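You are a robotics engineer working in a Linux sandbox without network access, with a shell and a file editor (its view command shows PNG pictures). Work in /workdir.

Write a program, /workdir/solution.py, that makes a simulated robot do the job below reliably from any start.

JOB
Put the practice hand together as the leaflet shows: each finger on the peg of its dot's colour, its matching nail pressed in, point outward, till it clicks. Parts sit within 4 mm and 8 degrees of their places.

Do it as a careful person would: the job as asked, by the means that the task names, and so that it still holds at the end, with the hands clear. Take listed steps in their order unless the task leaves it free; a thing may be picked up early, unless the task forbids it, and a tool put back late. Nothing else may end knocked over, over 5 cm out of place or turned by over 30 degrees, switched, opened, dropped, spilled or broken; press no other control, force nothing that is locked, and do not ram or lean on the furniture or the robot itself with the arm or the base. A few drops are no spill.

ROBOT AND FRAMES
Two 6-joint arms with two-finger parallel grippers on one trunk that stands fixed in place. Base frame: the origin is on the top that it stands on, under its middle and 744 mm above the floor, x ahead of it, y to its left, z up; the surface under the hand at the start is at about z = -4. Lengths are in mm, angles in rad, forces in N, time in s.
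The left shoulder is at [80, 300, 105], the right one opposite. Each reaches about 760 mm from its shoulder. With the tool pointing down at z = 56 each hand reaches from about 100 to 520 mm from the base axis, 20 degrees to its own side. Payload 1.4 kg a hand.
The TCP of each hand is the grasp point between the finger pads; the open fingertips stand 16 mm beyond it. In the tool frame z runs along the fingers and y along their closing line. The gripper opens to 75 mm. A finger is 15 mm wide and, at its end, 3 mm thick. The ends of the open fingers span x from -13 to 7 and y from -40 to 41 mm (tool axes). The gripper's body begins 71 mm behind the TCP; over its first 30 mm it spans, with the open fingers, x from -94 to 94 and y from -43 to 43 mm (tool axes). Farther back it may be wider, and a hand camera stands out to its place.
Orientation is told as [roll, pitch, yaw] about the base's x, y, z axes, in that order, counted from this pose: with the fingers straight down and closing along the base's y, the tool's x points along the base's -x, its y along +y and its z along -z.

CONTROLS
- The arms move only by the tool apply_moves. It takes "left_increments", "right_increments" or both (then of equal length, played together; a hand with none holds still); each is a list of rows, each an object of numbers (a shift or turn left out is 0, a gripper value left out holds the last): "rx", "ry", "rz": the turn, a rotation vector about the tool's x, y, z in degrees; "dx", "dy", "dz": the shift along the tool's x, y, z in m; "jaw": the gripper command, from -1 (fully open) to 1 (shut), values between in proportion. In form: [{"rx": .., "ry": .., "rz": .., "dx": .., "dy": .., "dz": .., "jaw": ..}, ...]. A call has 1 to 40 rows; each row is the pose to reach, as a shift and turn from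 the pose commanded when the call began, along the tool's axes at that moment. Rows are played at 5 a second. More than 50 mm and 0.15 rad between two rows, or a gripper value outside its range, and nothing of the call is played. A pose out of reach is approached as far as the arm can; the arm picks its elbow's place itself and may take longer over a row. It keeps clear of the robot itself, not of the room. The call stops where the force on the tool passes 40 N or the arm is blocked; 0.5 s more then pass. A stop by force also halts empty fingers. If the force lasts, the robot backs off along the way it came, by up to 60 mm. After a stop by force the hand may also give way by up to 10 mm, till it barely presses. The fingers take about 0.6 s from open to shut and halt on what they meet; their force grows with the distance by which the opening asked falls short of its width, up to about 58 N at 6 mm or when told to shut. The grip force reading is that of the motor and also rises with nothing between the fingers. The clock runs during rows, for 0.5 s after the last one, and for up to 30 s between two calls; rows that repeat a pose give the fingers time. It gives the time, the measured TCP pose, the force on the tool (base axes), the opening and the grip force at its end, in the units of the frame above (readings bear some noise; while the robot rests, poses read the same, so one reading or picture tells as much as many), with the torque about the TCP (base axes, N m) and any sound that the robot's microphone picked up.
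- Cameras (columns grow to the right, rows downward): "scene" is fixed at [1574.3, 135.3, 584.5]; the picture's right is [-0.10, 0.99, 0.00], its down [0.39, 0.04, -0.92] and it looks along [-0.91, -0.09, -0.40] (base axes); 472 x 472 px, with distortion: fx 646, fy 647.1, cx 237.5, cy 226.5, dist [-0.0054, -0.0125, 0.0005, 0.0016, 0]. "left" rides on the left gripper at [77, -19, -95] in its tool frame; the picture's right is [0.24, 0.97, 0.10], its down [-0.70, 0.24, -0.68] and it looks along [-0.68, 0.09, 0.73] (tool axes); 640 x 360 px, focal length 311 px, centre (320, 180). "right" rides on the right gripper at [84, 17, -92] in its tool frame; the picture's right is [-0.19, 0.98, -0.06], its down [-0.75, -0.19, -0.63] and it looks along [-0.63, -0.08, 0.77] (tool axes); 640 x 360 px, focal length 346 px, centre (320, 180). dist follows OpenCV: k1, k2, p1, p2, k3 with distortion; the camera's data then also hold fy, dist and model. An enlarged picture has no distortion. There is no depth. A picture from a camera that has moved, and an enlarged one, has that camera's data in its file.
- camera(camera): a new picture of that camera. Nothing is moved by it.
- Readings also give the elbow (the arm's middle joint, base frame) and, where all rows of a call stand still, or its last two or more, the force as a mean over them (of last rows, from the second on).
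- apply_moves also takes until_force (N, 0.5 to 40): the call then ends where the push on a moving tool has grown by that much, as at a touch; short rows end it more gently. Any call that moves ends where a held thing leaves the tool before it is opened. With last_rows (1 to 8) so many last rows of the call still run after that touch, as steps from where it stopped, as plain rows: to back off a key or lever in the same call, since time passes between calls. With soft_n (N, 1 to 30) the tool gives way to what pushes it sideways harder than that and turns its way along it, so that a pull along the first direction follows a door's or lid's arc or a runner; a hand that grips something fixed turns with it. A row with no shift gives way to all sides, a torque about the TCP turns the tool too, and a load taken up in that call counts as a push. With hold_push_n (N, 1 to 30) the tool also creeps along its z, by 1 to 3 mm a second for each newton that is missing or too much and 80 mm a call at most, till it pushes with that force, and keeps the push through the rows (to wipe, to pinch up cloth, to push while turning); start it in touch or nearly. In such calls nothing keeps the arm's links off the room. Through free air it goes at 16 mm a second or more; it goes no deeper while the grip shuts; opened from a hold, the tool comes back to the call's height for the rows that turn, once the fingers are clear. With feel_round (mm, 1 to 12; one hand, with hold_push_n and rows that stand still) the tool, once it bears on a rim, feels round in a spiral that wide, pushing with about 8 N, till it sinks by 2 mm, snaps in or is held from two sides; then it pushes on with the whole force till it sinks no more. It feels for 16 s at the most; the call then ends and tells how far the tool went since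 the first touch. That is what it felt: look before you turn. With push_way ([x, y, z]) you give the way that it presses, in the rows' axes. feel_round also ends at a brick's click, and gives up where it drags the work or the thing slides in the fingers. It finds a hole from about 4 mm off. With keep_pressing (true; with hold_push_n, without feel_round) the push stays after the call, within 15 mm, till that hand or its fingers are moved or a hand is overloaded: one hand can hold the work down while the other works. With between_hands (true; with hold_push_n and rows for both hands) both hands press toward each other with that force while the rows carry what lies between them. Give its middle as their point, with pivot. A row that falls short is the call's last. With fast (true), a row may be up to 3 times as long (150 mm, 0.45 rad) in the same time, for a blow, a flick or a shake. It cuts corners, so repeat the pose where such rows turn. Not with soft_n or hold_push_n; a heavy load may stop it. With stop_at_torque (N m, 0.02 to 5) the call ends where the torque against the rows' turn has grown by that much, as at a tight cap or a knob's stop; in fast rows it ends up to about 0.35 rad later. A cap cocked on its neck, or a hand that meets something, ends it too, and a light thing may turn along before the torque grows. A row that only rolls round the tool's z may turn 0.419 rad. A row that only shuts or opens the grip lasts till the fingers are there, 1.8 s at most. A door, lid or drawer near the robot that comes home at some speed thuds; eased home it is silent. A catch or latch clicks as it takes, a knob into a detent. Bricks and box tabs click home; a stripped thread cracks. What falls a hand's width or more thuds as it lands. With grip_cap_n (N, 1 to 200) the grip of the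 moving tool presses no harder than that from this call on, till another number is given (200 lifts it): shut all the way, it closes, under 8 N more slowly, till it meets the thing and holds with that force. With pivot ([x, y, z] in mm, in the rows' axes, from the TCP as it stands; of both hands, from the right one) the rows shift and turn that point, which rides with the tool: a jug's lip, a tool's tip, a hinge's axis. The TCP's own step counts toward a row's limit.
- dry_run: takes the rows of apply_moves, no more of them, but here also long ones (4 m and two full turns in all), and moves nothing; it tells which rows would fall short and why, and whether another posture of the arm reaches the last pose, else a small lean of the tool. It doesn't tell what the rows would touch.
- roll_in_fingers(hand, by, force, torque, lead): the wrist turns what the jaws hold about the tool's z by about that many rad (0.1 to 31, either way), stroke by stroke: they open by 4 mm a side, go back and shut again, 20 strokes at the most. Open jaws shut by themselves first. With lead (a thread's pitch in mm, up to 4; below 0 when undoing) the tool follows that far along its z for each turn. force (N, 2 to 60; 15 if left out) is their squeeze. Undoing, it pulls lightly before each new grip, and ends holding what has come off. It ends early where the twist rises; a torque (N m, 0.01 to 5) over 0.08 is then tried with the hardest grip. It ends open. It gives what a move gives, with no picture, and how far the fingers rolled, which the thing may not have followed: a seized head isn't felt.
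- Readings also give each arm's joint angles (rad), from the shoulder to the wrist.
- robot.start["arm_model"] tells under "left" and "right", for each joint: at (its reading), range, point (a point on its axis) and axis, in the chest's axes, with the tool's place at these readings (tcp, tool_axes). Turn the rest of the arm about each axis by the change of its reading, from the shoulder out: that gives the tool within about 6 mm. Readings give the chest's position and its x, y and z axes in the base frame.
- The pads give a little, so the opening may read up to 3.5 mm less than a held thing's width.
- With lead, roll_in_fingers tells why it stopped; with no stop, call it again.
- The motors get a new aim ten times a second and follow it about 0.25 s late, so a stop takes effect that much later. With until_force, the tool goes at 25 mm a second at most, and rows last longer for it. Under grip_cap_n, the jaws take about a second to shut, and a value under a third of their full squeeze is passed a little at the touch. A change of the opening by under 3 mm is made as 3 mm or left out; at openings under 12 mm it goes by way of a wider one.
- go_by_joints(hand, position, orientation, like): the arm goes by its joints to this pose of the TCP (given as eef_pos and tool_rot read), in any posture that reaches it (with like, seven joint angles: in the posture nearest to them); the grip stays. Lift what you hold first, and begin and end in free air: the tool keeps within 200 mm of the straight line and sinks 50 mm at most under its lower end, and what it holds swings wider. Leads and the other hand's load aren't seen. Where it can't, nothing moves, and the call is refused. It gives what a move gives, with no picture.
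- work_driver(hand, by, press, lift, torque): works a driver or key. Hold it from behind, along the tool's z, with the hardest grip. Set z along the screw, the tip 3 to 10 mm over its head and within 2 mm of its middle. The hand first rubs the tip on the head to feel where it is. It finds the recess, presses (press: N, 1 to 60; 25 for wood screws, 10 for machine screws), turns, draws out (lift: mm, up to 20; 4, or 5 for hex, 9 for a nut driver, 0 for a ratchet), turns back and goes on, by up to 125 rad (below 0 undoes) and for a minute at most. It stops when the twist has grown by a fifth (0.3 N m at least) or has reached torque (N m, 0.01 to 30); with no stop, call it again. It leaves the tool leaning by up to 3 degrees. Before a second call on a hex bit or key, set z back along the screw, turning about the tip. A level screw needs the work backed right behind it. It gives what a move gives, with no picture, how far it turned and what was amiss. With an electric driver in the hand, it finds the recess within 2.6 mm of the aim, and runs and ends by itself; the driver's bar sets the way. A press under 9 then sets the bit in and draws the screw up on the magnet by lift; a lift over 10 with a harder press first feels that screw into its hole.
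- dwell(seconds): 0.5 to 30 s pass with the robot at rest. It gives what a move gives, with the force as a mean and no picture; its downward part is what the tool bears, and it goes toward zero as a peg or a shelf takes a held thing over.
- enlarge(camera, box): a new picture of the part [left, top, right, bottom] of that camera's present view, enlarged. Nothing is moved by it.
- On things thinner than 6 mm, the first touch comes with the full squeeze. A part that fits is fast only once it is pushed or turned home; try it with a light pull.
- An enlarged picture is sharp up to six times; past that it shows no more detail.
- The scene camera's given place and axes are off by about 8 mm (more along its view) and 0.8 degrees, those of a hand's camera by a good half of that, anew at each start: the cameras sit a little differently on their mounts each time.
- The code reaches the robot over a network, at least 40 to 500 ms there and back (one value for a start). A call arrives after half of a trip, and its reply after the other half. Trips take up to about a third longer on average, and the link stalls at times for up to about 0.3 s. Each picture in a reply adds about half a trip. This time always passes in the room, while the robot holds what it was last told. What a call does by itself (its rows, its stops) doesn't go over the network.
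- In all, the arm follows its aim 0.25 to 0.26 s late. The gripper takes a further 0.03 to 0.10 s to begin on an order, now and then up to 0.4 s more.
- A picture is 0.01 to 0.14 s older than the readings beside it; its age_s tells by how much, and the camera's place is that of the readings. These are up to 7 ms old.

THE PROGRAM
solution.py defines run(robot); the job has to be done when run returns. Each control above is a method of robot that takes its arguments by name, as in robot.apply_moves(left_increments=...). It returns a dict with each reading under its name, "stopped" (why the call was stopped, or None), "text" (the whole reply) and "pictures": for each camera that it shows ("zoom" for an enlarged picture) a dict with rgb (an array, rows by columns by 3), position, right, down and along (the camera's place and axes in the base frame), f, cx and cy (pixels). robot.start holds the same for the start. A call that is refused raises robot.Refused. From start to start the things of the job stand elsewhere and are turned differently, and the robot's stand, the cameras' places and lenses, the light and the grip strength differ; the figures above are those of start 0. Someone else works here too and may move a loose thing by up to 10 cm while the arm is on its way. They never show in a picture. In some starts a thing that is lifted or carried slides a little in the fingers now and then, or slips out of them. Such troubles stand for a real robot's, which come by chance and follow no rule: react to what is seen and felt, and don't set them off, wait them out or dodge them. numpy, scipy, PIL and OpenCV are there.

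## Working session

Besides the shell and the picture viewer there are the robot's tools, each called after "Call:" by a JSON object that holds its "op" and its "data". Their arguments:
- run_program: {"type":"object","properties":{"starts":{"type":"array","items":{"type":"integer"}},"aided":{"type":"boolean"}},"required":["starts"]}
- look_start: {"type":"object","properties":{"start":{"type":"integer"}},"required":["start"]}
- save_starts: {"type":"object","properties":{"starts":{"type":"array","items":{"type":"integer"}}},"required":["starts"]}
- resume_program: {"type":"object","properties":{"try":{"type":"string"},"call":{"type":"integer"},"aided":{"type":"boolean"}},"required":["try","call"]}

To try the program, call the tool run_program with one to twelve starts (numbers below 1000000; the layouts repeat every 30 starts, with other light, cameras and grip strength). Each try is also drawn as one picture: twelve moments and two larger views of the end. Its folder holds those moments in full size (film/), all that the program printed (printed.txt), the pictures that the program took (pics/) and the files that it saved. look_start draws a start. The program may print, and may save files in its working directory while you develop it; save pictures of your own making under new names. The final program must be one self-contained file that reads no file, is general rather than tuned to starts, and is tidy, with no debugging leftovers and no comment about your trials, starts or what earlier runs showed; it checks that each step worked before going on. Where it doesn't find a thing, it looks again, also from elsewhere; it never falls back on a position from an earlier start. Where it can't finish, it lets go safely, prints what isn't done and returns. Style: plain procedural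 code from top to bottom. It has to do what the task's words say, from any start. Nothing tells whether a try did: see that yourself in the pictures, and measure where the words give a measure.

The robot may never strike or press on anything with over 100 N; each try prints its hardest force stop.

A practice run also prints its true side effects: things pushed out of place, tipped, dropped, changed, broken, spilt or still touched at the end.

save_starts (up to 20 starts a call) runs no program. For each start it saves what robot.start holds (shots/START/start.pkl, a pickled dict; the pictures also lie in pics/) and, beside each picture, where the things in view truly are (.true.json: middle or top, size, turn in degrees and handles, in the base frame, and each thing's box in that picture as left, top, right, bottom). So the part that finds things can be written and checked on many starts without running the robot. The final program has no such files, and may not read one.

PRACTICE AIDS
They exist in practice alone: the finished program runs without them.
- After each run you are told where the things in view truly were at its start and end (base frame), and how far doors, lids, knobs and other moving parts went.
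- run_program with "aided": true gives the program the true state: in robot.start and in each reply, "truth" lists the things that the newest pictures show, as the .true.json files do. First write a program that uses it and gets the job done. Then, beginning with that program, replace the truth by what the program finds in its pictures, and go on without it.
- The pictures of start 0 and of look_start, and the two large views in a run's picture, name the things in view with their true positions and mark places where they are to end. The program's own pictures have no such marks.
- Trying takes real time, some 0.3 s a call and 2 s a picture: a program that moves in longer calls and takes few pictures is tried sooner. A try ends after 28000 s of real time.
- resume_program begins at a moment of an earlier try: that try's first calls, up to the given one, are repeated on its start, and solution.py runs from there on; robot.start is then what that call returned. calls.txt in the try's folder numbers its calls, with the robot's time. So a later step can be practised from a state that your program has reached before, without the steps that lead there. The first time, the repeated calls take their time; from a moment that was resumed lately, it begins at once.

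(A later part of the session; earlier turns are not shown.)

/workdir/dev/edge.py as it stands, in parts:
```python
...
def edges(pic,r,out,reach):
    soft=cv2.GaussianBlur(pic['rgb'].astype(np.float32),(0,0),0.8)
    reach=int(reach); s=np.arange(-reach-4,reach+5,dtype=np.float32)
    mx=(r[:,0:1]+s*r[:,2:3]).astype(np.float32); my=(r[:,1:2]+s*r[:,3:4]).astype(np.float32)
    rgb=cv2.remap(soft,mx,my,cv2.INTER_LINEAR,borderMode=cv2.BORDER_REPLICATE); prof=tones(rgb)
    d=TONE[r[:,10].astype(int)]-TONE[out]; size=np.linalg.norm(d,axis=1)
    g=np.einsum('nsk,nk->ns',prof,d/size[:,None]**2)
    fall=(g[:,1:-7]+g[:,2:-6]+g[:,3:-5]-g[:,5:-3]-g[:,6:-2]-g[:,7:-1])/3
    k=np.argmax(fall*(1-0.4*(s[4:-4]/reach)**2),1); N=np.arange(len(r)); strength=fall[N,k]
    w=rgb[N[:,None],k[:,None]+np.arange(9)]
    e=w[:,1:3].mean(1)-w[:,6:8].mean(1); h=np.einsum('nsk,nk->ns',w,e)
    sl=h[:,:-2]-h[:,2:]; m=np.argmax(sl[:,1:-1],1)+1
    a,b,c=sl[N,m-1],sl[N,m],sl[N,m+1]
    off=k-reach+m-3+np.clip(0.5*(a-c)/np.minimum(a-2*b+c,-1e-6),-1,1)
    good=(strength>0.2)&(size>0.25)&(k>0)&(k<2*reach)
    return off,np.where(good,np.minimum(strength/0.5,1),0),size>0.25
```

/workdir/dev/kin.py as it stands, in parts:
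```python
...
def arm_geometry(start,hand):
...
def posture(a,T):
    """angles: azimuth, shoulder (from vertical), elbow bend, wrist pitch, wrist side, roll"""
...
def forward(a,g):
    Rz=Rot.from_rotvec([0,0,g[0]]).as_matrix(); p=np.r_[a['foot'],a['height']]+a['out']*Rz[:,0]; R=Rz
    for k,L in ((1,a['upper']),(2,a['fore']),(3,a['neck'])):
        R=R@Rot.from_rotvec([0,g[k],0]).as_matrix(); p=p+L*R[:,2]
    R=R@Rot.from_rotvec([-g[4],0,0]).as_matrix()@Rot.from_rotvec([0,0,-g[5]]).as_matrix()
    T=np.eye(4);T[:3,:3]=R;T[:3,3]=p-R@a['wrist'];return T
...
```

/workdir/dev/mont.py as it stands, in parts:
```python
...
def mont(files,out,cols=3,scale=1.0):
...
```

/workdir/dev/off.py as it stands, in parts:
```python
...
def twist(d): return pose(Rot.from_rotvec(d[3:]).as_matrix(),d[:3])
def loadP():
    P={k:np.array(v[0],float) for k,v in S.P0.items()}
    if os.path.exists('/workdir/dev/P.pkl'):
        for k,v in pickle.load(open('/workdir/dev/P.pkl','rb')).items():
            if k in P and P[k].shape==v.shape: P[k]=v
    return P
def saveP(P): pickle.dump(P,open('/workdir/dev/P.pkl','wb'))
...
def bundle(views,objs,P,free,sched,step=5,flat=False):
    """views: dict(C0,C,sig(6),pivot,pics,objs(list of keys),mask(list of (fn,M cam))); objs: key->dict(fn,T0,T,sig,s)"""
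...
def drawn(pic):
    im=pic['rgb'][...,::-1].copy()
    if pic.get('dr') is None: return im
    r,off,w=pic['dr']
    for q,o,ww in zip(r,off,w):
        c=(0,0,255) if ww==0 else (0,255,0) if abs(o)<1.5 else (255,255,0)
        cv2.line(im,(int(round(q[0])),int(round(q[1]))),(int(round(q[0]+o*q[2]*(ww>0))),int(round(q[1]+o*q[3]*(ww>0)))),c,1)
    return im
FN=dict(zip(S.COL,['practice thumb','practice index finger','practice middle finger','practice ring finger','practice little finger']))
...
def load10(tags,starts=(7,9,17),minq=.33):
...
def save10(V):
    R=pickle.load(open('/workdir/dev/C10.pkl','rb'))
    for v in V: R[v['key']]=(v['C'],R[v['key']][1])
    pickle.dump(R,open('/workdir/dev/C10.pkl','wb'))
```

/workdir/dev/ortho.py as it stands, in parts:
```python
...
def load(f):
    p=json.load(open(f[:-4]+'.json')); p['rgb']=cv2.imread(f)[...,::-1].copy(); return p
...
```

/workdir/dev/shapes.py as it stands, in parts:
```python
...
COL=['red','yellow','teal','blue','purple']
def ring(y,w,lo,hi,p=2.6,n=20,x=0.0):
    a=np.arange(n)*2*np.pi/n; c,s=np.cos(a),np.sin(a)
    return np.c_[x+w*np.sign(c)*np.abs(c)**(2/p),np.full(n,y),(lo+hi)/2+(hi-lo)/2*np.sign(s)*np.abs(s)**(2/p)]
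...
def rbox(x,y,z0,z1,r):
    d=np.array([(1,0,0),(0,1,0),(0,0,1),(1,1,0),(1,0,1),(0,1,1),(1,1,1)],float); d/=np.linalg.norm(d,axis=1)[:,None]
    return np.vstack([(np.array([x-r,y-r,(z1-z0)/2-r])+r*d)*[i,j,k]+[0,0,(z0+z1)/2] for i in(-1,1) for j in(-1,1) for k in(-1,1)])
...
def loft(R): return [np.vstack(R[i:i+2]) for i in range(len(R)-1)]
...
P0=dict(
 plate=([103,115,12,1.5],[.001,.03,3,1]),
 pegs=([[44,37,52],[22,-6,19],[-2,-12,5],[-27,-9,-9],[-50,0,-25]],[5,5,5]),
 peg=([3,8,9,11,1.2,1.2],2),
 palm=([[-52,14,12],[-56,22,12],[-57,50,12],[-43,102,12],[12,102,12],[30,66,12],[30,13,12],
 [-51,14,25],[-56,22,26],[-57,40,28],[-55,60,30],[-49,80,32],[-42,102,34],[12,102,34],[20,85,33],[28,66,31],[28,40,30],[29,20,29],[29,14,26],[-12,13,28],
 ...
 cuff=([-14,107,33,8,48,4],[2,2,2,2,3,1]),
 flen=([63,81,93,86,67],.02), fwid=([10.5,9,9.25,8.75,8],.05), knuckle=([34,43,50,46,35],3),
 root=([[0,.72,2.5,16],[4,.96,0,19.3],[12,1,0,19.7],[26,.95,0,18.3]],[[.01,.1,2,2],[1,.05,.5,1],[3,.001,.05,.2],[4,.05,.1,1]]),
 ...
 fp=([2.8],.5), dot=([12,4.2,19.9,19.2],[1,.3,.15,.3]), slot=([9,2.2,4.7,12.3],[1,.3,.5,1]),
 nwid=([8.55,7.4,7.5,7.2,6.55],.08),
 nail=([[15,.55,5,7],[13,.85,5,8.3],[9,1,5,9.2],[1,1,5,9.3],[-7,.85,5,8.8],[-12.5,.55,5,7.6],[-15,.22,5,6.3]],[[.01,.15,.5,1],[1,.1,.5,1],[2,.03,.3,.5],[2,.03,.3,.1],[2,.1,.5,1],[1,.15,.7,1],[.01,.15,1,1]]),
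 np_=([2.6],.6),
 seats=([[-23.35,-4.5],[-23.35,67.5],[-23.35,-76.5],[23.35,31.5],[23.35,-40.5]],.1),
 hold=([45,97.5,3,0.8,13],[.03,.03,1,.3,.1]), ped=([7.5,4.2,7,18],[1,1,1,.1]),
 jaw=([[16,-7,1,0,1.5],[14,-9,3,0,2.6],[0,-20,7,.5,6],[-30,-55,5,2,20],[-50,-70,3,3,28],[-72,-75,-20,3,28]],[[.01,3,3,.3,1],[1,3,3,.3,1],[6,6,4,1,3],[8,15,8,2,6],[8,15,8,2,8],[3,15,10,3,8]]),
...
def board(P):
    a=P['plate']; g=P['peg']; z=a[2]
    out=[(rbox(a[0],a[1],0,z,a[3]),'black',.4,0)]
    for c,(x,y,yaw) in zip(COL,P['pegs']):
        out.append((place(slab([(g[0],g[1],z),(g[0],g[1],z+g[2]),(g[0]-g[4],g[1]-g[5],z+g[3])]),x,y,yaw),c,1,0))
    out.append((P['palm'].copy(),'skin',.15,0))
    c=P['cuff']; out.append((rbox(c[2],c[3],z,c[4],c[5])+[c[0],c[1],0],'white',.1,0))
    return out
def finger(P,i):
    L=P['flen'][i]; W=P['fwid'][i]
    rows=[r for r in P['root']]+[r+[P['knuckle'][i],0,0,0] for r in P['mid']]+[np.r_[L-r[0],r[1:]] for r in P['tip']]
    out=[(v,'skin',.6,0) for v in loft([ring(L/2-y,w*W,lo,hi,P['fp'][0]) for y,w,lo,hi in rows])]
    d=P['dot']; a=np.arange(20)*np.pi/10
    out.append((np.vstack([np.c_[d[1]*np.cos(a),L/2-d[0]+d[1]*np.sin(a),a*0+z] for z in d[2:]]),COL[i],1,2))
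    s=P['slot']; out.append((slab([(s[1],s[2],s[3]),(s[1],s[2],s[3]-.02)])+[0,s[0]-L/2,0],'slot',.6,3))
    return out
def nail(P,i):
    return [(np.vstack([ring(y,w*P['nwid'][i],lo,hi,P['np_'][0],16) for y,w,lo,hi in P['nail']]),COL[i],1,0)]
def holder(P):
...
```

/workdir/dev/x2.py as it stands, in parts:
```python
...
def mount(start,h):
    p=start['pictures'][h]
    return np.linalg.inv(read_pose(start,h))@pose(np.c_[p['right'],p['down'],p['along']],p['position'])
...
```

View /workdir/pics/m.png

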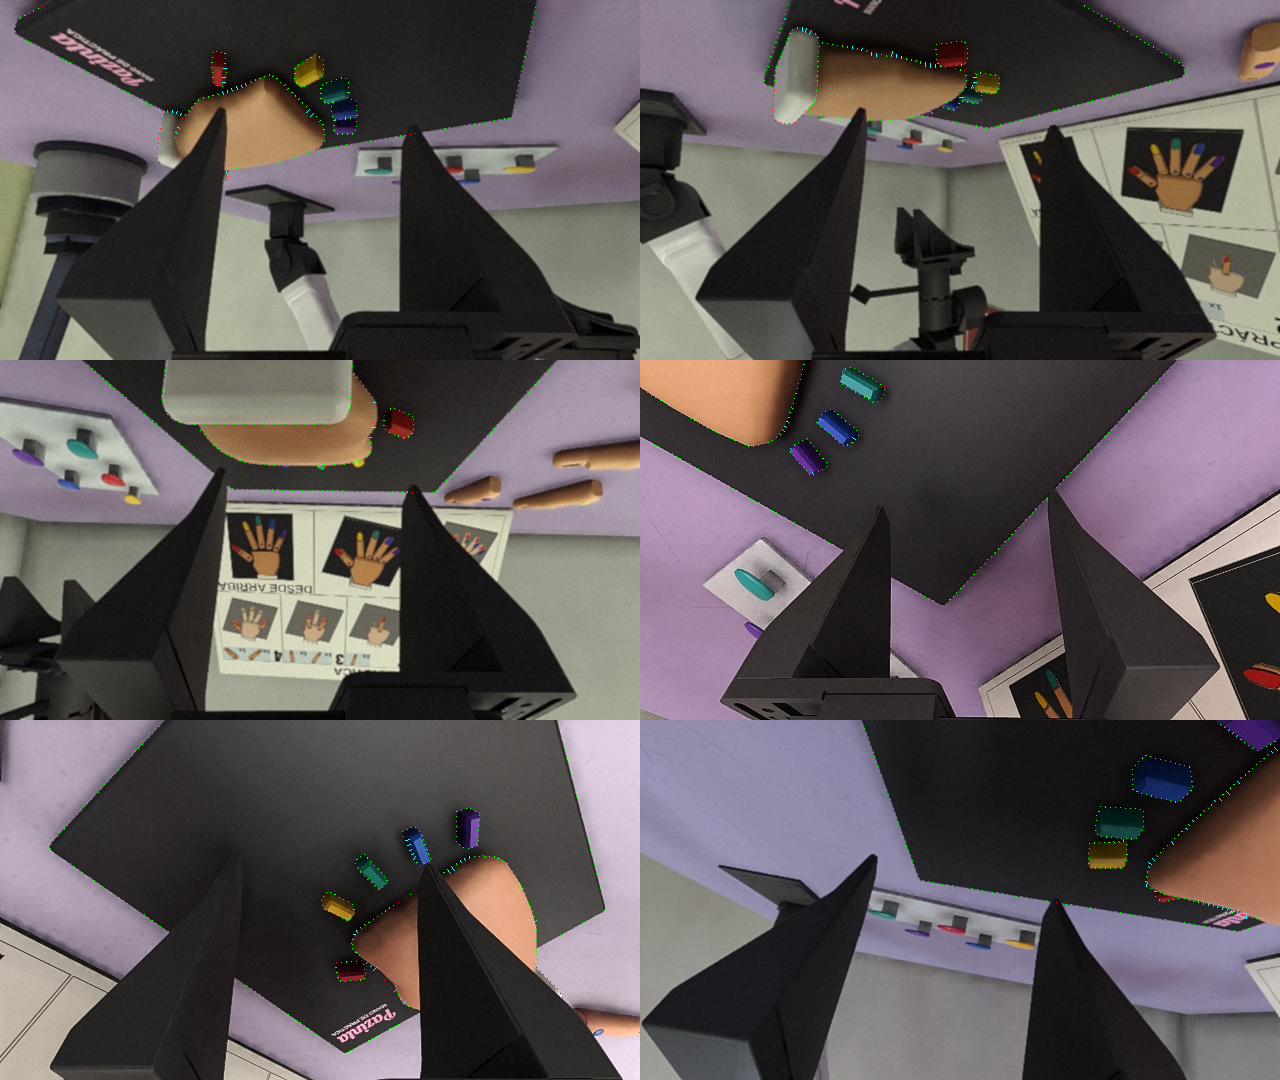

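```bash
cd /workdir && python3 - <<'E'
s=open('dev/shapes.py').read()
s=s.replace("rbox(a[0],a[1],0,z,a[3])","rbox(a[0],a[1],z-9.9,z,a[3])")
open('dev/shapes.py','w').write(s)
E
cat > dev/t.py <<'E'
from off import *
P=loadP()
if P['plate'][2]<11:
    d=12-P['plate'][2]; P['plate'][2]=12; P['palm'][:,2]+=d; P['cuff'][4]+=d; saveP(P)
    V,O=load10(['board'],minq=.45)
    for v in V: v['C'][2,3]+=d*O[v['key'][0],'board']['s']-.18
    save10(V)
V,O=load10(['finger','thumb'],minq=.5)
for v in V: v['objs']=[k for k in v['objs'] if k[1]!='holder']
O={k:o for k,o in O.items() if k[1]!='holder'}
for k,o in O.items(): o['sig']=[.5,.5,.15,.003,.003,.008] if k[1]!='board' else [.3,.3,2,1e-4,1e-4,.005]
fr=['flen','fwid','knuckle','root','mid','tip','fp','dot','slot']
sd=bundle(V,O,P,fr,[4,3,3,2,2,2,1.5,1,1],flat=True)
for k in fr: print(k,P[k].round(2).tolist(),sd[k].max().round(2))
saveP(P); save10(V)
for k,o in O.items(): D=np.linalg.inv(o['T0'])@o['T']; print(k,D[:3,3],np.degrees(Rot.from_matrix(D[:3,:3]).as_rotvec()))
print(np.array([np.median(abs(v['res'])) for v in V]))
mont([drawn(p) for v in [V[i] for i in (1,12,30,55)] for p in v['pics'][1:]],'pics/m.png',2,1)
E
time python3 dev/t.py
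```

```text
reach 1 n 52254 med mm 0.067 p90 0.343
flen [63.01, 81.0, 93.0, 86.0, 67.0] 0.02
fwid [10.73, 9.21, 9.44, 9.02, 8.17] 0.02
knuckle [35.22, 44.81, 50.72, 47.29, 37.54] 0.13
root [[-0.01, 0.75, 1.68, 16.73], [3.52, 0.97, -0.19, 19.47], [11.62, 1.0, -0.08, 20.57], [25.91, 0.98, -0.03, 18.47]] 0.18
mid [[-5.0, 0.94, -0.02, 17.63], [0.0, 0.99, -0.01, 18.18], [4.2, 0.91, -0.03, 16.61]] 0.16
tip [[19.05, 0.89, -0.07, 15.07], [16.97, 0.88, -0.01, 11.71], [2.86, 0.83, -0.11, 11.72], [-1.12, 0.59, 1.24, 10.24], [-0.0, 0.68, 0.72, 11.05]] 0.19
fp [3.06] 0.02
dot [11.41, 4.16, 20.55, 19.96] 0.05
slot [8.46, 2.33, 4.8, 10.81] 0.05
(7, 'board') [-0.07 -0.   -0.33] [-0.   -0.   -0.43]
(7, 'red') [-0.77  1.92  0.08] [ 0.04  0.05 -0.55]
(7, 'yellow') [-0.5   0.85 -0.05] [-0.01  0.03 -0.31]
(7, 'teal') [-1.28  0.62 -0.08] [ 0.05 -0.03 -0.15]
(7, 'blue') [ 0.3   1.3  -0.01] [-0.   -0.03 -0.14]
(7, 'purple') [0.57 1.25 0.02] [0.06 0.01 0.11]
(9, 'board') [-0.03  0.18 -0.77] [-0.    0.    0.28]
(9, 'red') [0.11 0.03 0.02] [0.01 0.   0.13]
(9, 'yellow') [0.72 0.92 0.04] [0.04 0.07 0.12]
(9, 'teal') [-0.21  0.26 -0.07] [-0.   -0.   -0.04]
(9, 'blue') [0.01 1.12 0.05] [ 0.04 -0.02  0.01]
(9, 'purple') [-0.04  0.83  0.02] [-0.02  0.   -0.03]
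(17, 'board') [ 0.01 -0.06 -0.17] [0.   0.   0.03]
(17, 'red') [0.6  0.42 0.  ] [-0.02  0.03  0.27]
(17, 'yellow') [-0.19  0.37  0.03] [0.07 0.02 0.34]
(17, 'teal') [-0.16  0.54  0.05] [0.07 0.03 0.42]
(17, 'blue') [-0.12  1.44 -0.04] [-0.01  0.   -0.23]
(17, 'purple') [ 0.66  0.61 -0.02] [ 0.04  0.   -0.19]
[0.08 0.08 0.09 0.08 0.12 0.06 0.08 0.07 0.08 0.05 0.09 0.1  0.05 0.07 0.04 0.07 0.04 0.07 0.11 0.06 0.1  0.06 0.09 0.07 0.1  0.07 0.07 0.05 0.06 0.08 0.07 0.09 0.05 0.06 0.04 0.06 0.06 0.06 0.06
 0.06 0.04 0.05 0.09 0.05 0.05 0.05 0.07 0.08 0.07 0.07 0.06 0.09 0.05 0.04 0.11 0.05 0.06 0.05 0.08 0.07 0.07 0.06 0.06 0.06 0.06 0.08 0.05 0.06 0.05 0.05]
real	0m25.841s
user	0m46.526s
sys	0m0.376s
```

View /workdir/pics/m.png

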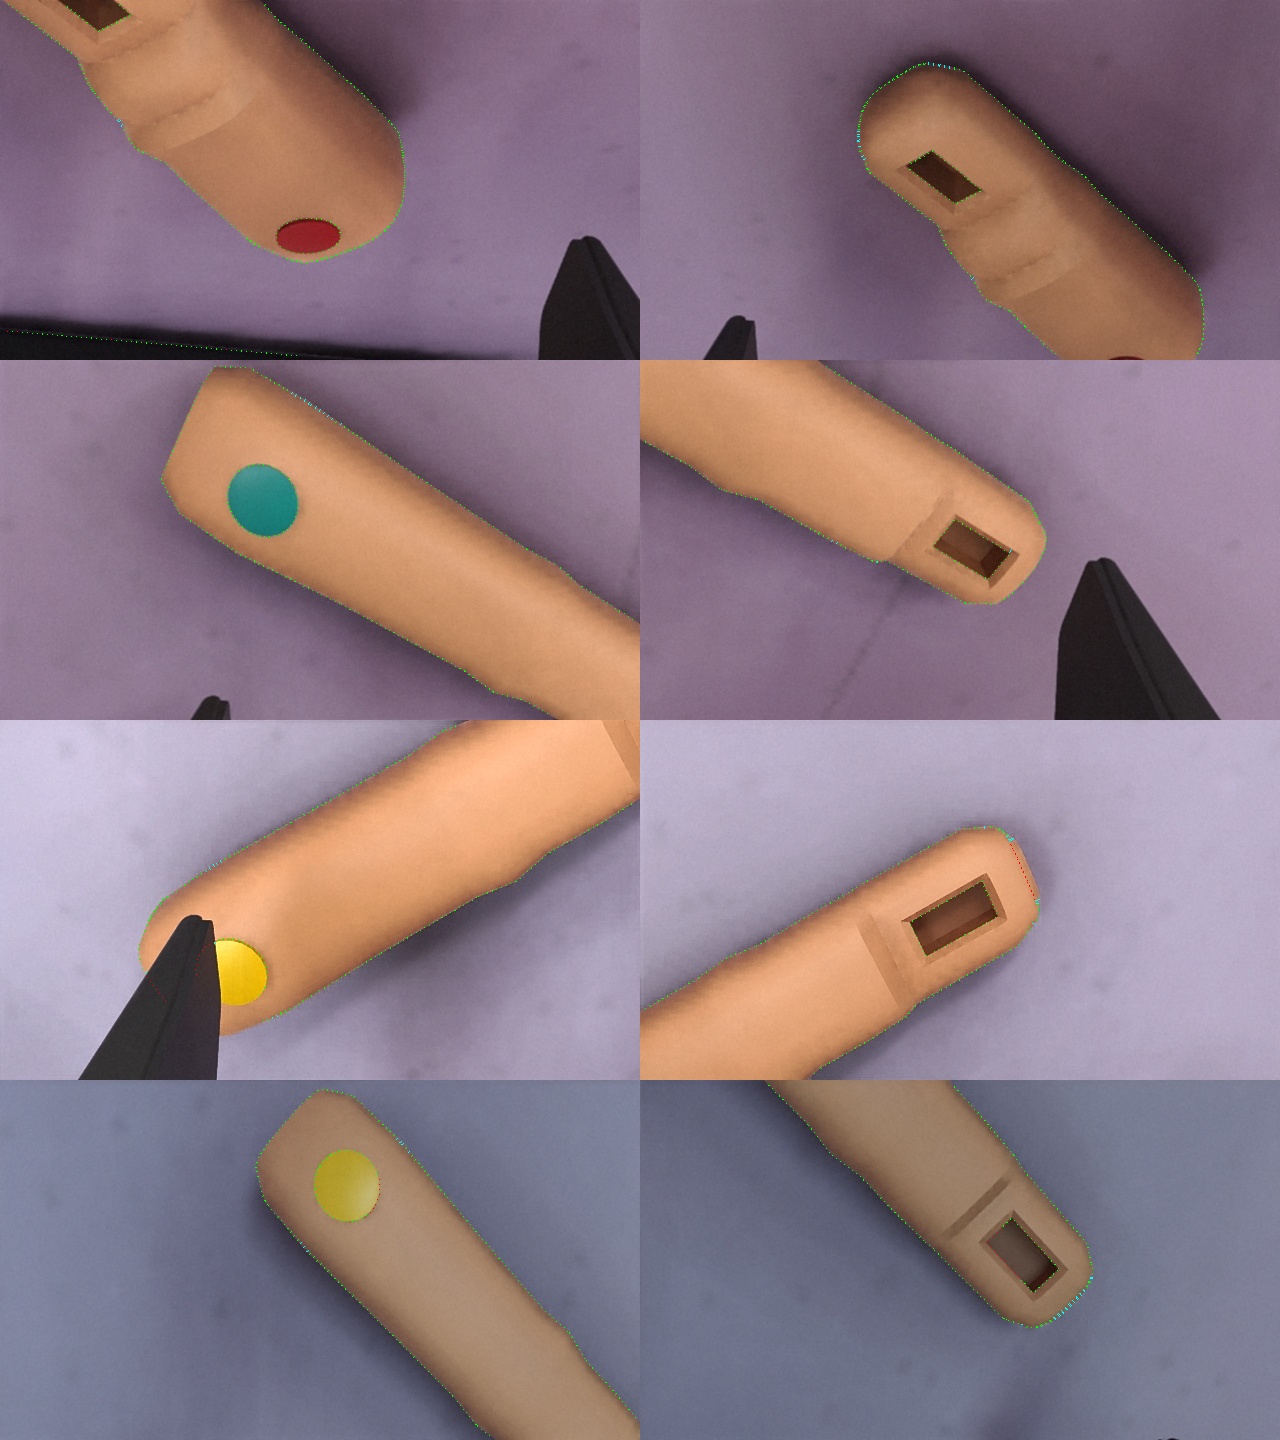

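```bash
cd /workdir && python3 - <<'E'
s=open('dev/shapes.py').read()
a=s.index(" root=("); b=s.index(" nwid=")
s=s[:a]+""" froot=([[0,.75,1.7,16.4],[3.5,.97,0,19],[11.4,1,0,19.9],[25.4,.98,0,18.1]],[[.001,.1,2,2],[1,.05,.5,1],[3,.001,.01,.5],[4,.05,.01,1]]),
 fmid=([[-5,.94,0,17.3],[0,.99,0,17.8],[4,.91,0,16.3]],[[2,.05,.01,1],[.001,.05,.01,1],[2,.05,.01,1]]),
 ftip=([[19.8,.89,0,14.8],[17.7,.88,0,14.6],[7,.85,0,13.5],[2.5,.75,.5,12.5],[0,.55,1.5,10]],[[1.5,.05,.01,1],[1.5,.05,.01,1],[2,.05,.1,1],[.5,.1,1.5,1.5],[.001,.15,2,2]]),
 fstr=([0]*12,[1e-5,.1,.1,.2,.1,1e-5,.1,.1,.1,.1,.03,1e-5]), bed=([11.5],.5),
 prof=([[.45,0],[.78,.09],[.95,.25],[1,.5],[.95,.75],[.78,.91],[.35,1]],[[.2,1e-4],[.1,.05],[.05,.1],[1e-4,.1],[.05,.1],[.1,.05],[.2,1e-4]]),
 dot=([11.2,4.1,20,19.4],[1,.3,.5,.5]), slot=([9.3,2.3,4.8,10.6],[1,.3,.5,1]), ddot=([0]*5,.3), dslot=([0]*5,.3),
"""+s[b:]
a=s.index("    rows=[r for r in P['root']]"); b=s.index("    d=P['dot']")
s=s[:a]+"""    rows=np.array([r for r in P['froot']]+[r+[P['knuckle'][i],0,0,0] for r in P['fmid']]+[np.r_[L-r[0],r[1:]] for r in P['ftip']]); rows[:,0]+=P['fstr']*(L-80)
    q=np.vstack([P['prof'],P['prof']*[-1,1]])
    out=[(v,'skin',.6,0) for v in loft([np.c_[q[:,0]*w*W,q[:,0]*0+L/2-y,np.minimum(lo+q[:,1]*(hi-lo),P['bed'][0] if k>7 else 99)] for k,(y,w,lo,hi) in enumerate(rows)])]
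"""+s[b:]
s=s.replace("L/2-d[0]+d[1]","L/2-d[0]-P['ddot'][i]+d[1]").replace("[0,s[0]-L/2,0]","[0,s[0]+P['dslot'][i]-L/2,0]").replace("fwid=([10.5,9,9.25,8.75,8],.05)","fwid=([10.5,9,9.25,8.75,8],.1)").replace("flen=([63,81,93,86,67],.02)","flen=([63,81,93,86,67],.005)")
open('dev/shapes.py','w').write(s)
E
cat > dev/t.py <<'E'
from off import *
P=loadP()
for k in ('dot','slot','fwid'): P[k]=np.array(S.P0[k][0],float)
P['knuckle']/=1.02
V,O=load10(['finger','thumb'],minq=.5)
for v in V: v['objs']=[k for k in v['objs'] if FN.get(k[1])==v['e']['tag']]
O={k:o for k,o in O.items() if k[1] in FN}
for k,o in O.items(): o['sig']=[.5,.5,.15,.003,.003,.008]
fr=['flen','fwid','knuckle','froot','fmid','ftip','fstr','bed','prof','dot','slot','ddot','dslot']
bundle(V,O,P,[],[8,6,4,3,2])
sd=bundle(V,O,P,fr,[3,3,2,2,2,1.5,1,1,1,1],flat=True)
for k in fr: print(k,P[k].round(3).tolist(),sd[k].max().round(2))
saveP(P); save10(V)
print(np.array([np.median(abs(v['res'])) for v in V]))
mont([drawn(p) for v in [V[i] for i in (3,20,41)] for p in v['pics'][1:]],'pics/m.png',2,1)
E
time python3 dev/t.py
```

```text
reach 2 n 38103 med mm 0.094 p90 0.321
reach 1 n 38863 med mm 0.030 p90 0.134
flen [63.0, 81.0, 93.0, 86.0, 67.0] 0.0
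fwid [10.731, 9.26, 9.5, 9.073, 8.186] 0.03
knuckle [34.458, 43.894, 49.712, 46.291, 36.722] 0.14
froot [[0.0, 0.734, 2.081, 16.409], [3.443, 0.949, 0.029, 19.171], [11.234, 1.001, -0.001, 20.163], [25.078, 0.949, 0.001, 18.389]] 0.17
fmid [[-4.901, 0.92, 0.0, 17.495], [0.0, 0.968, -0.0, 18.071], [3.95, 0.892, -0.0, 16.517]] 0.16
ftip [[20.599, 0.872, 0.001, 15.041], [18.254, 0.851, 0.0, 11.793], [4.853, 0.816, 0.009, 11.772], [1.613, 0.659, 0.862, 10.942], [0.0, 0.424, 2.841, 9.156]] 0.16
fstr [0.0, 0.002, -0.003, -0.0, -0.014, -0.0, 0.045, -0.01, -0.009, -0.0, -0.002, -0.0] 0.01
bed [11.639] 0.19
prof [[0.439, 0.0], [0.785, 0.101], [0.956, 0.249], [1.0, 0.56], [0.949, 0.765], [0.786, 0.903], [0.412, 1.0]] 0.04
dot [11.154, 4.058, 20.272, 19.658] 0.14
slot [10.054, 2.271, 4.696, 10.794] 0.14
ddot [-0.054, -0.002, 0.05, 0.045, -0.043] 0.14
dslot [-0.089, 0.042, 0.102, 0.053, -0.039] 0.14
[0.03 0.03 0.03 0.03 0.05 0.03 0.03 0.02 0.04 0.04 0.04 0.04 0.02 0.03 0.03 0.04 0.03 0.03 0.04 0.03 0.06 0.04 0.04 0.03 0.04 0.04 0.06 0.03 0.04 0.04 0.04 0.03 0.03 0.04 0.03 0.03 0.02 0.03 0.03
 0.03 0.03 0.03 0.04 0.03 0.02 0.03 0.03 0.03 0.05 0.05 0.03 0.02 0.03 0.02 0.03 0.02 0.02 0.03 0.03 0.03 0.03 0.03 0.03 0.03 0.02 0.02 0.03 0.02 0.02 0.03]
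real	0m24.537s
user	0m37.957s
sys	0m0.224s
```

View /workdir/pics/m.png

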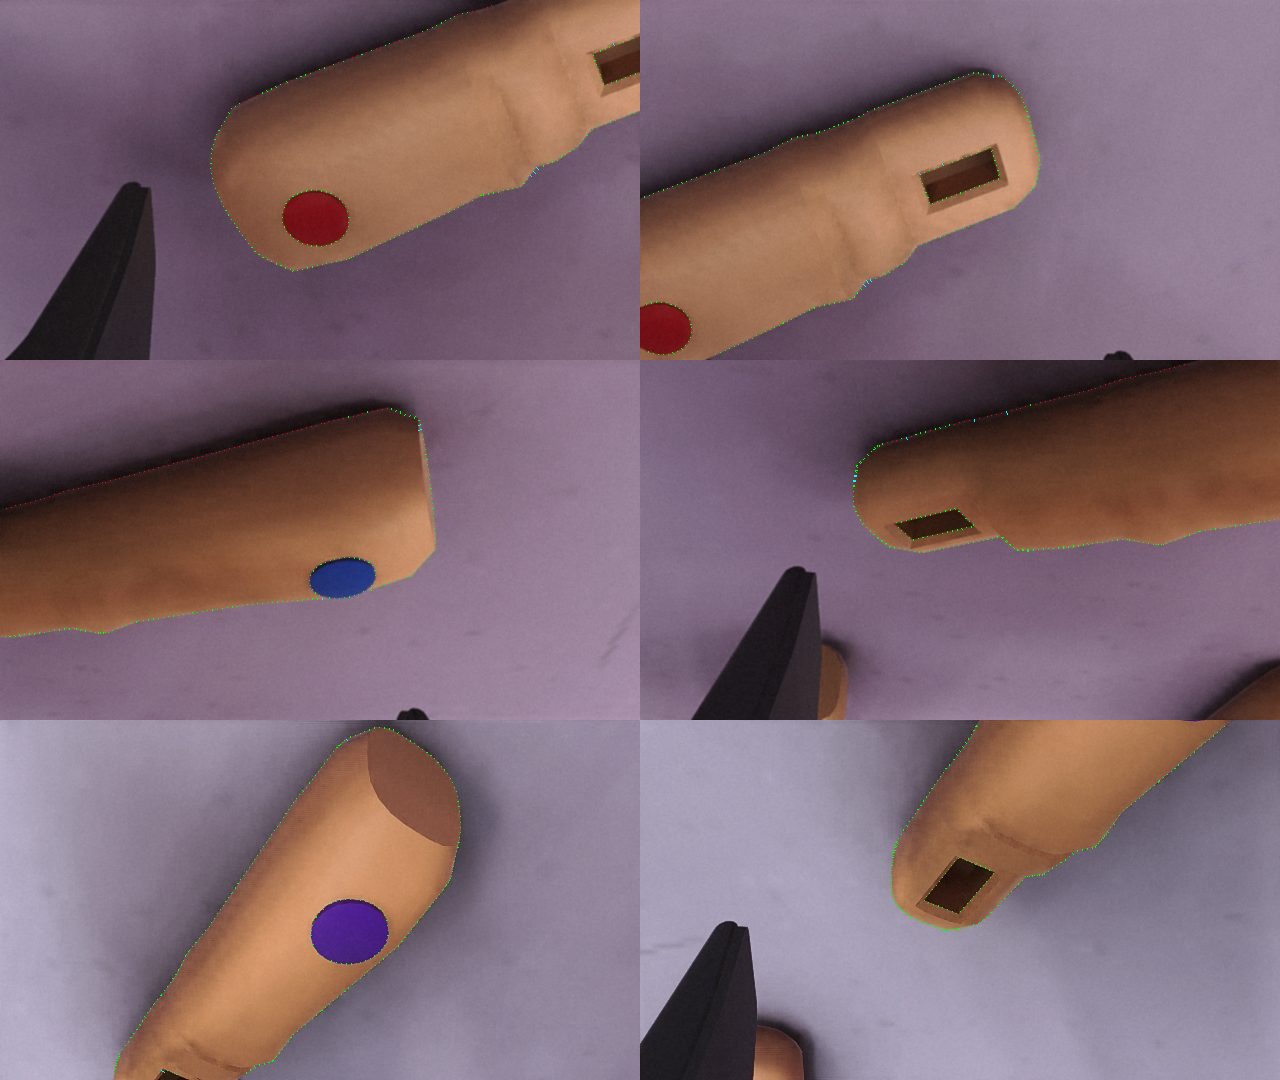

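```bash
cd /workdir && cat > dev/t.py <<'E'
from off import *
P=loadP()
V,O=load10(['nail'],minq=.35)
for v in V: v['objs']=[k for k in v['objs'] if k[1] in('holder','board')]
O={k:o for k,o in O.items() if k[1] in('holder','board')}
V=[V[i] for i in (1,8,17,33,41,52,70,80)]
bundle(V,O,P,[],[8,6,4,3,2,1])
for k in ['nwid','nail','np_','seats','hold','ped']: print(k,P[k].round(2).tolist())
mont([drawn(v['pics'][1]) for v in V],'pics/m.png',2,1)
E
time python3 dev/t.py
```

```text
reach 1 n 2062 med mm 0.054 p90 0.308
nwid [8.62, 7.37, 7.5, 7.17, 6.5]
nail [[15.0, 0.5, 5.14, 7.97], [13.32, 0.83, 4.88, 8.76], [9.38, 0.99, 4.88, 9.1], [-0.68, 0.99, 4.81, 9.26], [-7.67, 0.82, 4.78, 8.66], [-12.75, 0.51, 4.96, 7.96], [-15.0, 0.2, 5.56, 6.79]]
np_ [2.94]
seats [[-23.36, -4.49], [-23.35, 67.49], [-23.4, -76.52], [23.36, 31.51], [23.4, -40.46]]
hold [45.0, 97.5, 2.79, 0.81, 12.94]
ped [7.5, 4.2, 7.0, 18.0]
real	0m1.248s
user	0m1.237s
sys	0m0.212s
```

View /workdir/pics/m.png

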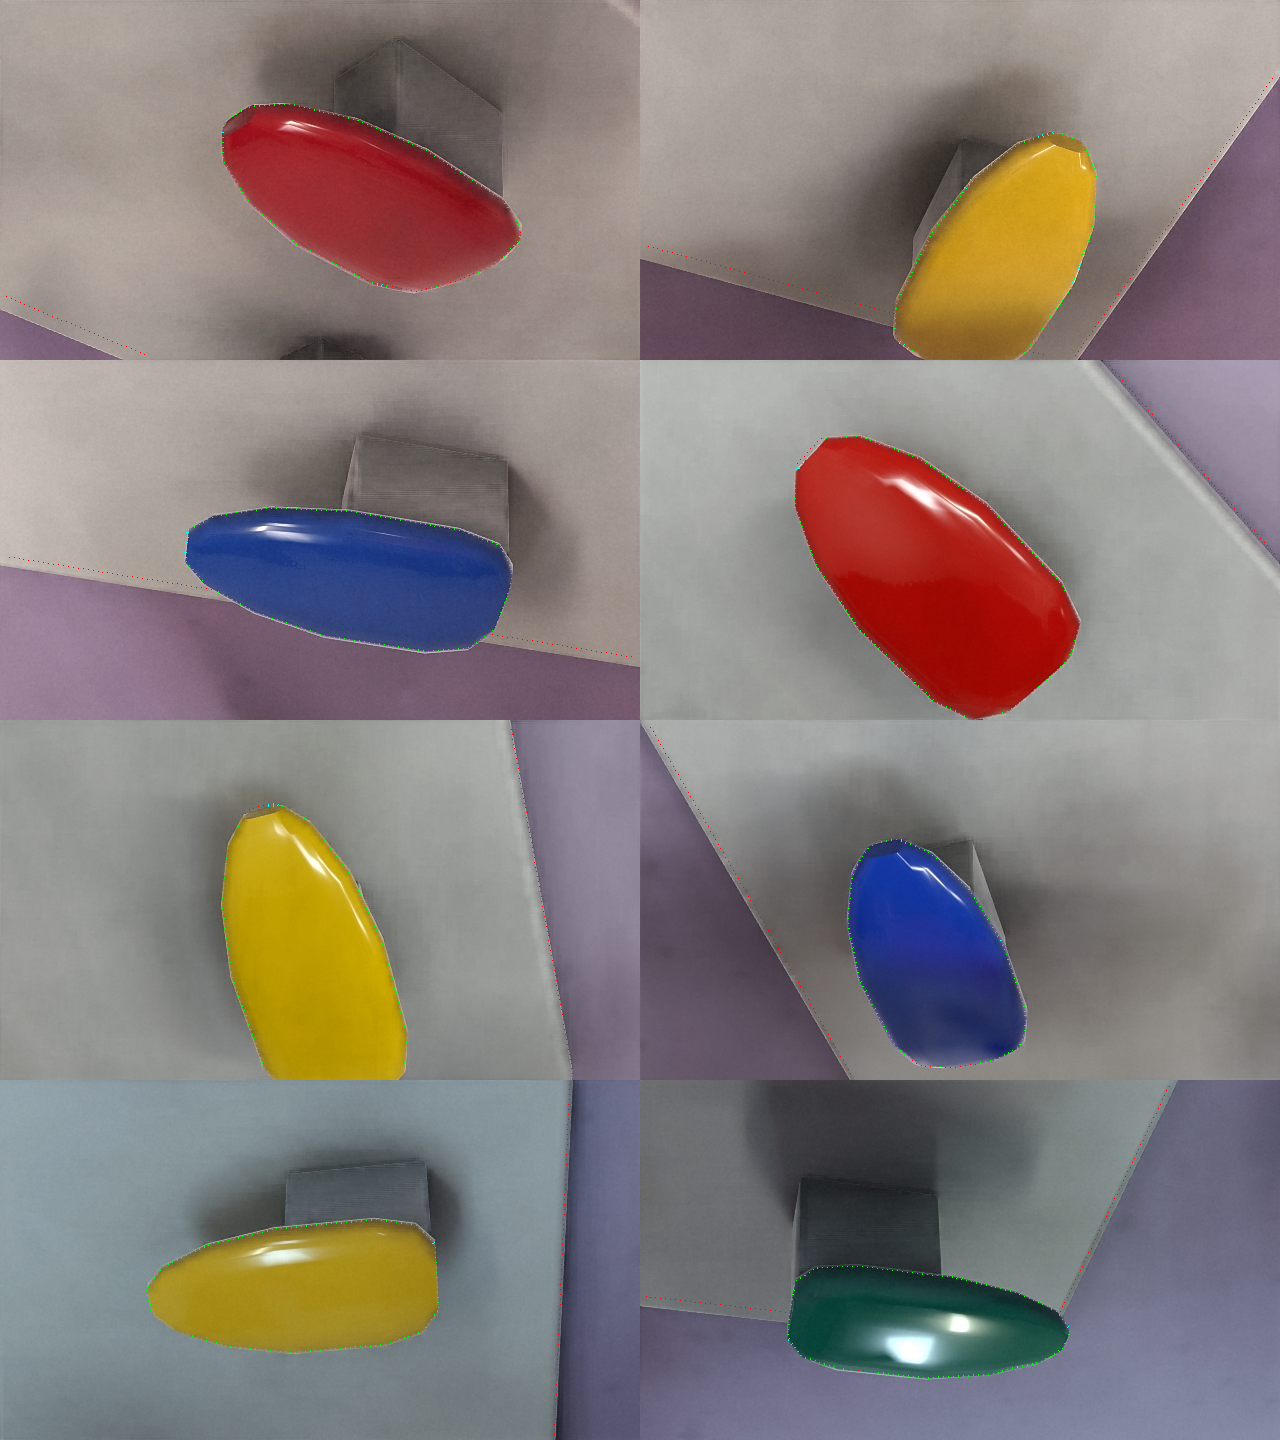

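```bash
cd /workdir && python3 - <<'E'
s=open('dev/shapes.py').read()
s=s.replace(" np_=([2.6],.6),"," nprof=([[.6,0],[.93,.15],[1,.45],[.9,.75],[.65,.92],[.25,1]],[[.2,1e-4],[.1,.1],[1e-4,.15],[.1,.1],[.1,.05],[.2,1e-4]]),")
s=s.replace("    return [(np.vstack([ring(y,w*P['nwid'][i],lo,hi,P['np_'][0],16) for y,w,lo,hi in P['nail']]),COL[i],1,0)]","    q=np.vstack([P['nprof'],P['nprof']*[-1,1]])\n    return [(np.vstack([np.c_[q[:,0]*w*P['nwid'][i],q[:,0]*0+y,lo+q[:,1]*(hi-lo)] for y,w,lo,hi in P['nail']]),COL[i],1,0)]")
s=s.replace("[[.01,.15,.5,1],[1,.1,.5,1],[2,.03,.3,.5],[2,.03,.3,.1],[2,.1,.5,1],[1,.15,.7,1],[.01,.15,1,1]]","[[.3,.15,.5,1],[1,.1,.5,1],[2,.001,.02,.5],[2,.03,.3,.3],[2,.1,.5,1],[1,.15,.7,1],[.3,.15,1,1]]").replace("6.55],.08)","6.55],.2)").replace("[.03,.03,1,.3,.1]","[.03,.03,1,.3,1]")
open('dev/shapes.py','w').write(s)
s=open('dev/edge.py').read()
s=s.replace("size>0.25","size>0.12")
open('dev/edge.py','w').write(s)
E
cat > dev/t.py <<'E'
from off import *
P=loadP()
V,O=load10(['nail'],minq=.35)
for v in V: v['objs']=[k for k in v['objs'] if k[1] in('holder',)]
O={k:o for k,o in O.items() if k[1] in('holder',)}
bundle(V,O,P,[],[8,6,4,3,2])
fr=['nwid','nail','nprof','seats','hold']
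sd=bundle(V,O,P,fr,[5,4,3,3,2,2,2,1.5,1,1,1,1],flat=True)
for k in fr: print(k,P[k].round(3).tolist(),sd[k].max().round(2))
saveP(P); save10(V)
print(np.array([np.median(abs(v['res'])) for v in V]))
mont([drawn(p) for v in [V[i] for i in (3,20,41)] for p in v['pics']],'pics/m.png',2,1)
E
time python3 dev/t.py
```

```text
reach 2 n 36699 med mm 0.101 p90 0.907
reach 1 n 37989 med mm 0.035 p90 0.228
nwid [8.557, 7.345, 7.499, 7.159, 6.507] 0.02
nail [[14.807, 0.52, 5.175, 7.977], [13.132, 0.839, 5.018, 8.679], [9.122, 1.0, 5.0, 9.078], [-0.922, 1.003, 4.973, 9.095], [-7.931, 0.823, 4.896, 8.556], [-12.971, 0.522, 5.083, 7.746], [-14.956, 0.252, 5.343, 7.073]] 0.17
nprof [[0.666, -0.0], [0.958, 0.222], [1.0, 0.592], [0.937, 0.774], [0.666, 0.941], [0.235, 1.0]] 0.15
seats [[-23.425, -4.504], [-23.42, 67.54], [-23.427, -76.53], [23.424, 31.517], [23.417, -40.549]] 0.06
hold [44.988, 97.493, 5.105, 1.325, 13.311] 0.17
[0.05 0.04 0.05 0.03 0.04 0.02 0.04 0.03 0.02 0.08 0.04 0.07 0.04 0.04 0.03 0.03 0.03 0.02 0.03 0.03 0.03 0.03 0.08 0.03 0.03 0.05 0.04 0.04 0.03 0.09 0.03 0.06 0.06 0.04 0.04 0.04 0.05 0.03 0.08
 0.04 0.04 0.03 0.04 0.03 0.03 0.05 0.04 0.04 0.03 0.03 0.03 0.03 0.03 0.02 0.04 0.05 0.03 0.04 0.03 0.04 0.03 0.04 0.06 0.06 0.05 0.03 0.04 0.02 0.02 0.03 0.05 0.03 0.02 0.03 0.02 0.03 0.03 0.05
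 0.06 0.04 0.03 0.03 0.03 0.03 0.03 0.04 0.03 0.03 0.04 0.02 0.03 0.03 0.04]
real	0m15.473s
user	0m25.815s
sys	0m0.212s
```

```bash
cd /workdir && cat > dev/t.py <<'E'
from off import *
P=loadP()
V,O=load10(['nail','board','finger','thumb'],minq=.4)
for k,o in O.items():
    o['sig']=[.3,.3,.1,1e-3,1e-3,.005]
    if k[1] in FN: o['s']/=1.014
bundle(V,O,P,[],[4,3,2,2,1,1])
for k,o in O.items(): D=np.linalg.inv(o['T0'])@o['T']; print(k,D[:3,3],np.degrees(Rot.from_matrix(D[:3,:3]).as_rotvec()))
save10(V)
pickle.dump([dict(key=v['key'],h=v['h'],tag=v['e']['tag'],C=v['C'],C0=v['C0'],T=v['T'],r={k:x for k,x in v['e']['r'].items() if k!='truth'},cmd=v['e']['cmd'],n=len(v['res']),med=np.median(abs(v['res']))) for v in V],open('dev/K10.pkl','wb'))
E
time python3 dev/t.py
cat > dev/k.py <<'E'
from off import *
from kin import *
from scipy.optimize import least_squares
K=pickle.load(open('dev/K10.pkl','rb'))
def frames(a,g):
    Rz=Rot.from_rotvec([0,0,g[0]]).as_matrix(); p=np.r_[a['foot'],a['height']]; pts=[p]; ax=[Rz[:,2]]; p=p+a['out']*Rz[:,0]; R=Rz
    for k,L in ((1,a['upper']),(2,a['fore']),(3,a['neck'])):
        pts.append(p); ax.append(Rz[:,1]); R=R@Rot.from_rotvec([0,g[k],0]).as_matrix(); p=p+L*R[:,2]
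    pts+=[p,p]; ax.append(-R[:,0]); R=R@Rot.from_rotvec([-g[4],0,0]).as_matrix(); ax.append(-R[:,2])
    return np.array(pts),np.array(ax)
def grav(a,g):
    p,ax=frames(a,g); T=forward(a,g)
    ms=[(1,1.0,(p[1]+p[2])/2),(2,1.0,(p[2]+p[3])/2),(3,.4,p[4]),(5,.8,(T@[-35,0,-100,1])[:3])]
    return np.array([sum(m*9.81e-3*np.cross(c-p[j],[0,0,-1])@ax[j] for k,m,c in ms if k>=j) for j in range(6)])
if __name__=='__main__':
  for st in (7,9,17):
    s=pickle.load(open(f'shots/{st}/start.pkl','rb'))
    for h in ('left','right'):
        a=arm_geometry(s,h); M=mount(s,h); D=[k for k in K if k['key'][0]==st and k['h']==h and k['med']<.08]
        G=[posture(a,k['T'])[0] for k in D]; tau=np.array([grav(a,g) for g in G])
        def res(x,raw=False):
            out=[]
            for k,g,t in zip(D,G,tau):
                E=np.linalg.inv(forward(a,g+x[:6]+x[12:18]*t+x[18:24]*np.tanh(t/.05)))@k['C']@np.linalg.inv(M@twist(x[6:12]))
                out.append(np.r_[E[:3,3],Rot.from_matrix(E[:3,:3]).as_rotvec()*(57.3 if raw else 200)])
            return np.array(out) if raw else np.r_[np.ravel(out),x/np.r_[[.1]*6,[10]*3,[.03]*3,[.1]*6,[BL]*6]*.3]
        for BL in (1e-6,.03):
            x=least_squares(res,np.zeros(24),loss='soft_l1',f_scale=.5).x; r=res(x,True)
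            print(st,h,len(D),'rms',np.median(abs(r),0)*1.48,'\n   off',np.degrees(x[:6]),'cam',x[6:9],np.degrees(x[9:12]),'flex',np.degrees(x[12:18]),'play',np.degrees(x[18:]))
E
time python3 dev/k.py
```

```text
reach 1 n 143905 med mm 0.053 p90 0.646
(7, 'board') [ 0.07 -0.08 -0.08] [ 0.03  0.05 -0.27]
(7, 'holder') [-0.18 -0.18  0.02] [0.02 0.02 0.07]
(7, 'red') [-0.11  0.04  0.02] [ 0.01 -0.   -0.05]
(7, 'yellow') [-0.04  0.05  0.01] [ 0.01  0.   -0.11]
(7, 'teal') [-0.07  0.02 -0.  ] [ 0.01 -0.   -0.03]
(7, 'blue') [-0.06 -0.02  0.02] [-0.01  0.   -0.08]
(7, 'purple') [0.1  0.11 0.02] [0.   0.   0.03]
(9, 'board') [-0.03  0.25 -0.04] [-0.03 -0.02  0.48]
(9, 'holder') [ 0.34 -0.02  0.04] [ 0.03  0.01 -0.05]
(9, 'red') [-0.02 -0.01  0.  ] [ 0. -0. -0.]
(9, 'yellow') [ 0.15 -0.    0.02] [0.01 0.01 0.27]
(9, 'teal') [-0.03 -0.02  0.01] [ 0.   -0.    0.01]
(9, 'blue') [-0.02  0.05  0.03] [ 0.02  0.01 -0.24]
(9, 'purple') [-0.04 -0.08  0.02] [-0.01 -0.   -0.25]
(17, 'board') [-0.2   0.6  -0.08] [-0.02 -0.05  0.09]
(17, 'holder') [ 0.48 -0.37  0.  ] [ 0.    0.   -0.37]
(17, 'red') [ 0.06 -0.06  0.01] [ 0.01 -0.   -0.04]
(17, 'yellow') [0.02 0.   0.02] [-0.    0.   -0.05]
(17, 'teal') [-0.25 -0.01  0.04] [ 0.01 -0.   -0.14]
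(17, 'blue') [0.1  0.07 0.04] [ 0.01  0.   -0.19]
(17, 'purple') [0.13 0.02 0.  ] [ 0.   -0.   -0.17]
7 left 24 rms [1.13 0.65 0.67 0.33 0.42 0.35] 
   off [-0.18 -1.29  2.07 -2.2   0.36 -4.13] cam [-7.53  2.25 -2.6 ] [-0.24  2.87 -3.09] flex [ 0.    0.08 -0.06  0.11 -1.88  0.27] play [-0. -0.  0.  0. -0.  0.]
7 left 24 rms [1.08 0.72 0.73 0.26 0.36 0.35] 
   off [-0.18 -1.18  1.97 -2.23  0.36 -4.29] cam [-7.86  2.37 -2.74] [-0.19  2.98 -3.21] flex [-0.    0.08 -0.07  0.04 -0.36  0.24] play [-0.   -0.11  0.17  0.01 -0.28  0.43]
7 right 34 rms [2.55 1.79 1.29 0.32 0.22 0.14] 
   off [-1.13  2.6  -6.04  3.68  0.03  2.38] cam [ 1.8  -4.18  1.08] [0.05 0.   0.56] flex [ 0.   -0.09  0.77  0.02  1.07 -0.49] play [ 0.  0. -0.  0.  0. -0.]
7 right 34 rms [2.43 1.93 1.39 0.3  0.22 0.13] 
   off [-1.12  2.41 -5.76  3.77 -0.    1.96] cam [ 0.9  -4.23  1.21] [-0.01  0.3   0.28] flex [ 0.   -0.09  0.81 -0.65 -1.08 -0.46] play [-0.    0.21 -0.45  0.18  0.4  -0.86]
9 left 25 rms [5.12 3.89 3.82 0.8  0.59 0.37] 
   off [ 2.27  4.35 -6.59  7.93 -1.99  4.5 ] cam [ 14.04 -17.09  22.82] [-0.23 -4.22  3.82] flex [ 0.   -0.29  0.01  2.55  1.21  1.18] play [ 0.  0. -0. -0. -0.  0.]
9 left 25 rms [5.53 3.21 3.58 0.78 0.46 0.35] 
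   off [ 2.3   4.05 -6.03  7.95 -2.05  3.64] cam [ 12.34 -17.36  22.58] [-0.19 -3.66  3.23] flex [-0.   -0.29 -0.03  3.14  4.05  1.03] play [-0.    0.34 -0.46 -0.19 -0.48  2.42]
9 right 38 rms [1.73 0.81 0.68 0.33 0.25 0.17] 
   off [-1.01 -0.75 -3.15  0.86  0.98 -2.51] cam [ 1.   -3.94  2.47] [ 0.26  0.38 -0.01] flex [ 0.    0.13  0.72  0.5   1.1  -0.95] play [-0. -0. -0.  0.  0. -0.]
9 right 38 rms [1.49 0.9  0.71 0.31 0.24 0.15] 
   off [-1.03 -0.66 -2.88  0.9   0.99 -2.62] cam [ 0.85 -3.94  2.48] [ 0.21  0.49 -0.07] flex [-0.    0.13  0.71  0.27 -1.15 -0.79] play [-0.   -0.06 -0.25  0.09  0.39 -1.63]
17 left 36 rms [2.41 2.39 2.15 0.27 0.53 0.24] 
   off [  0.71  -2.37   3.55  -2.88  -1.74 -13.36] cam [-30.15   2.11   9.24] [ -0.88   9.64 -12.33] flex [-0.    0.14 -0.22  0.94 -0.14  2.58] play [ 0. -0.  0. -0. -0.  0.]
17 left 36 rms [2.89 2.11 2.1  0.28 0.43 0.29] 
   off [  0.69  -2.24   2.36  -2.86  -1.73 -14.56] cam [-32.59   2.22   9.65] [ -0.94  10.41 -13.31] flex [0.   0.15 0.02 1.18 1.84 0.89] play [ 0.   -0.2   0.21 -0.14 -0.3   1.91]
17 right 36 rms [1.08 0.65 0.59 0.2  0.16 0.14] 
   off [ 0.28  0.34 -1.42  0.55 -0.96  2.59] cam [ 8.48 -2.07 -2.92] [ 0.07 -0.36 -0.23] flex [-0.    0.    0.24  0.41  0.45 -0.95] play [ 0.  0. -0.  0.  0. -0.]
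17 right 36 rms [0.99 0.69 0.57 0.18 0.14 0.15] 
   off [ 0.28  0.32 -1.27  0.55 -0.97  2.35] cam [ 7.94 -2.03 -2.89] [ 0.05 -0.21 -0.41] flex [ 0.   -0.    0.23  0.34 -0.15 -0.79] play [ 0.    0.03 -0.11  0.03  0.11 -1.64]
real	0m30.485s
user	0m29.946s
sys	0m0.736s

real	0m35.225s
user	0m35.321s
sys	0m0.068s
```

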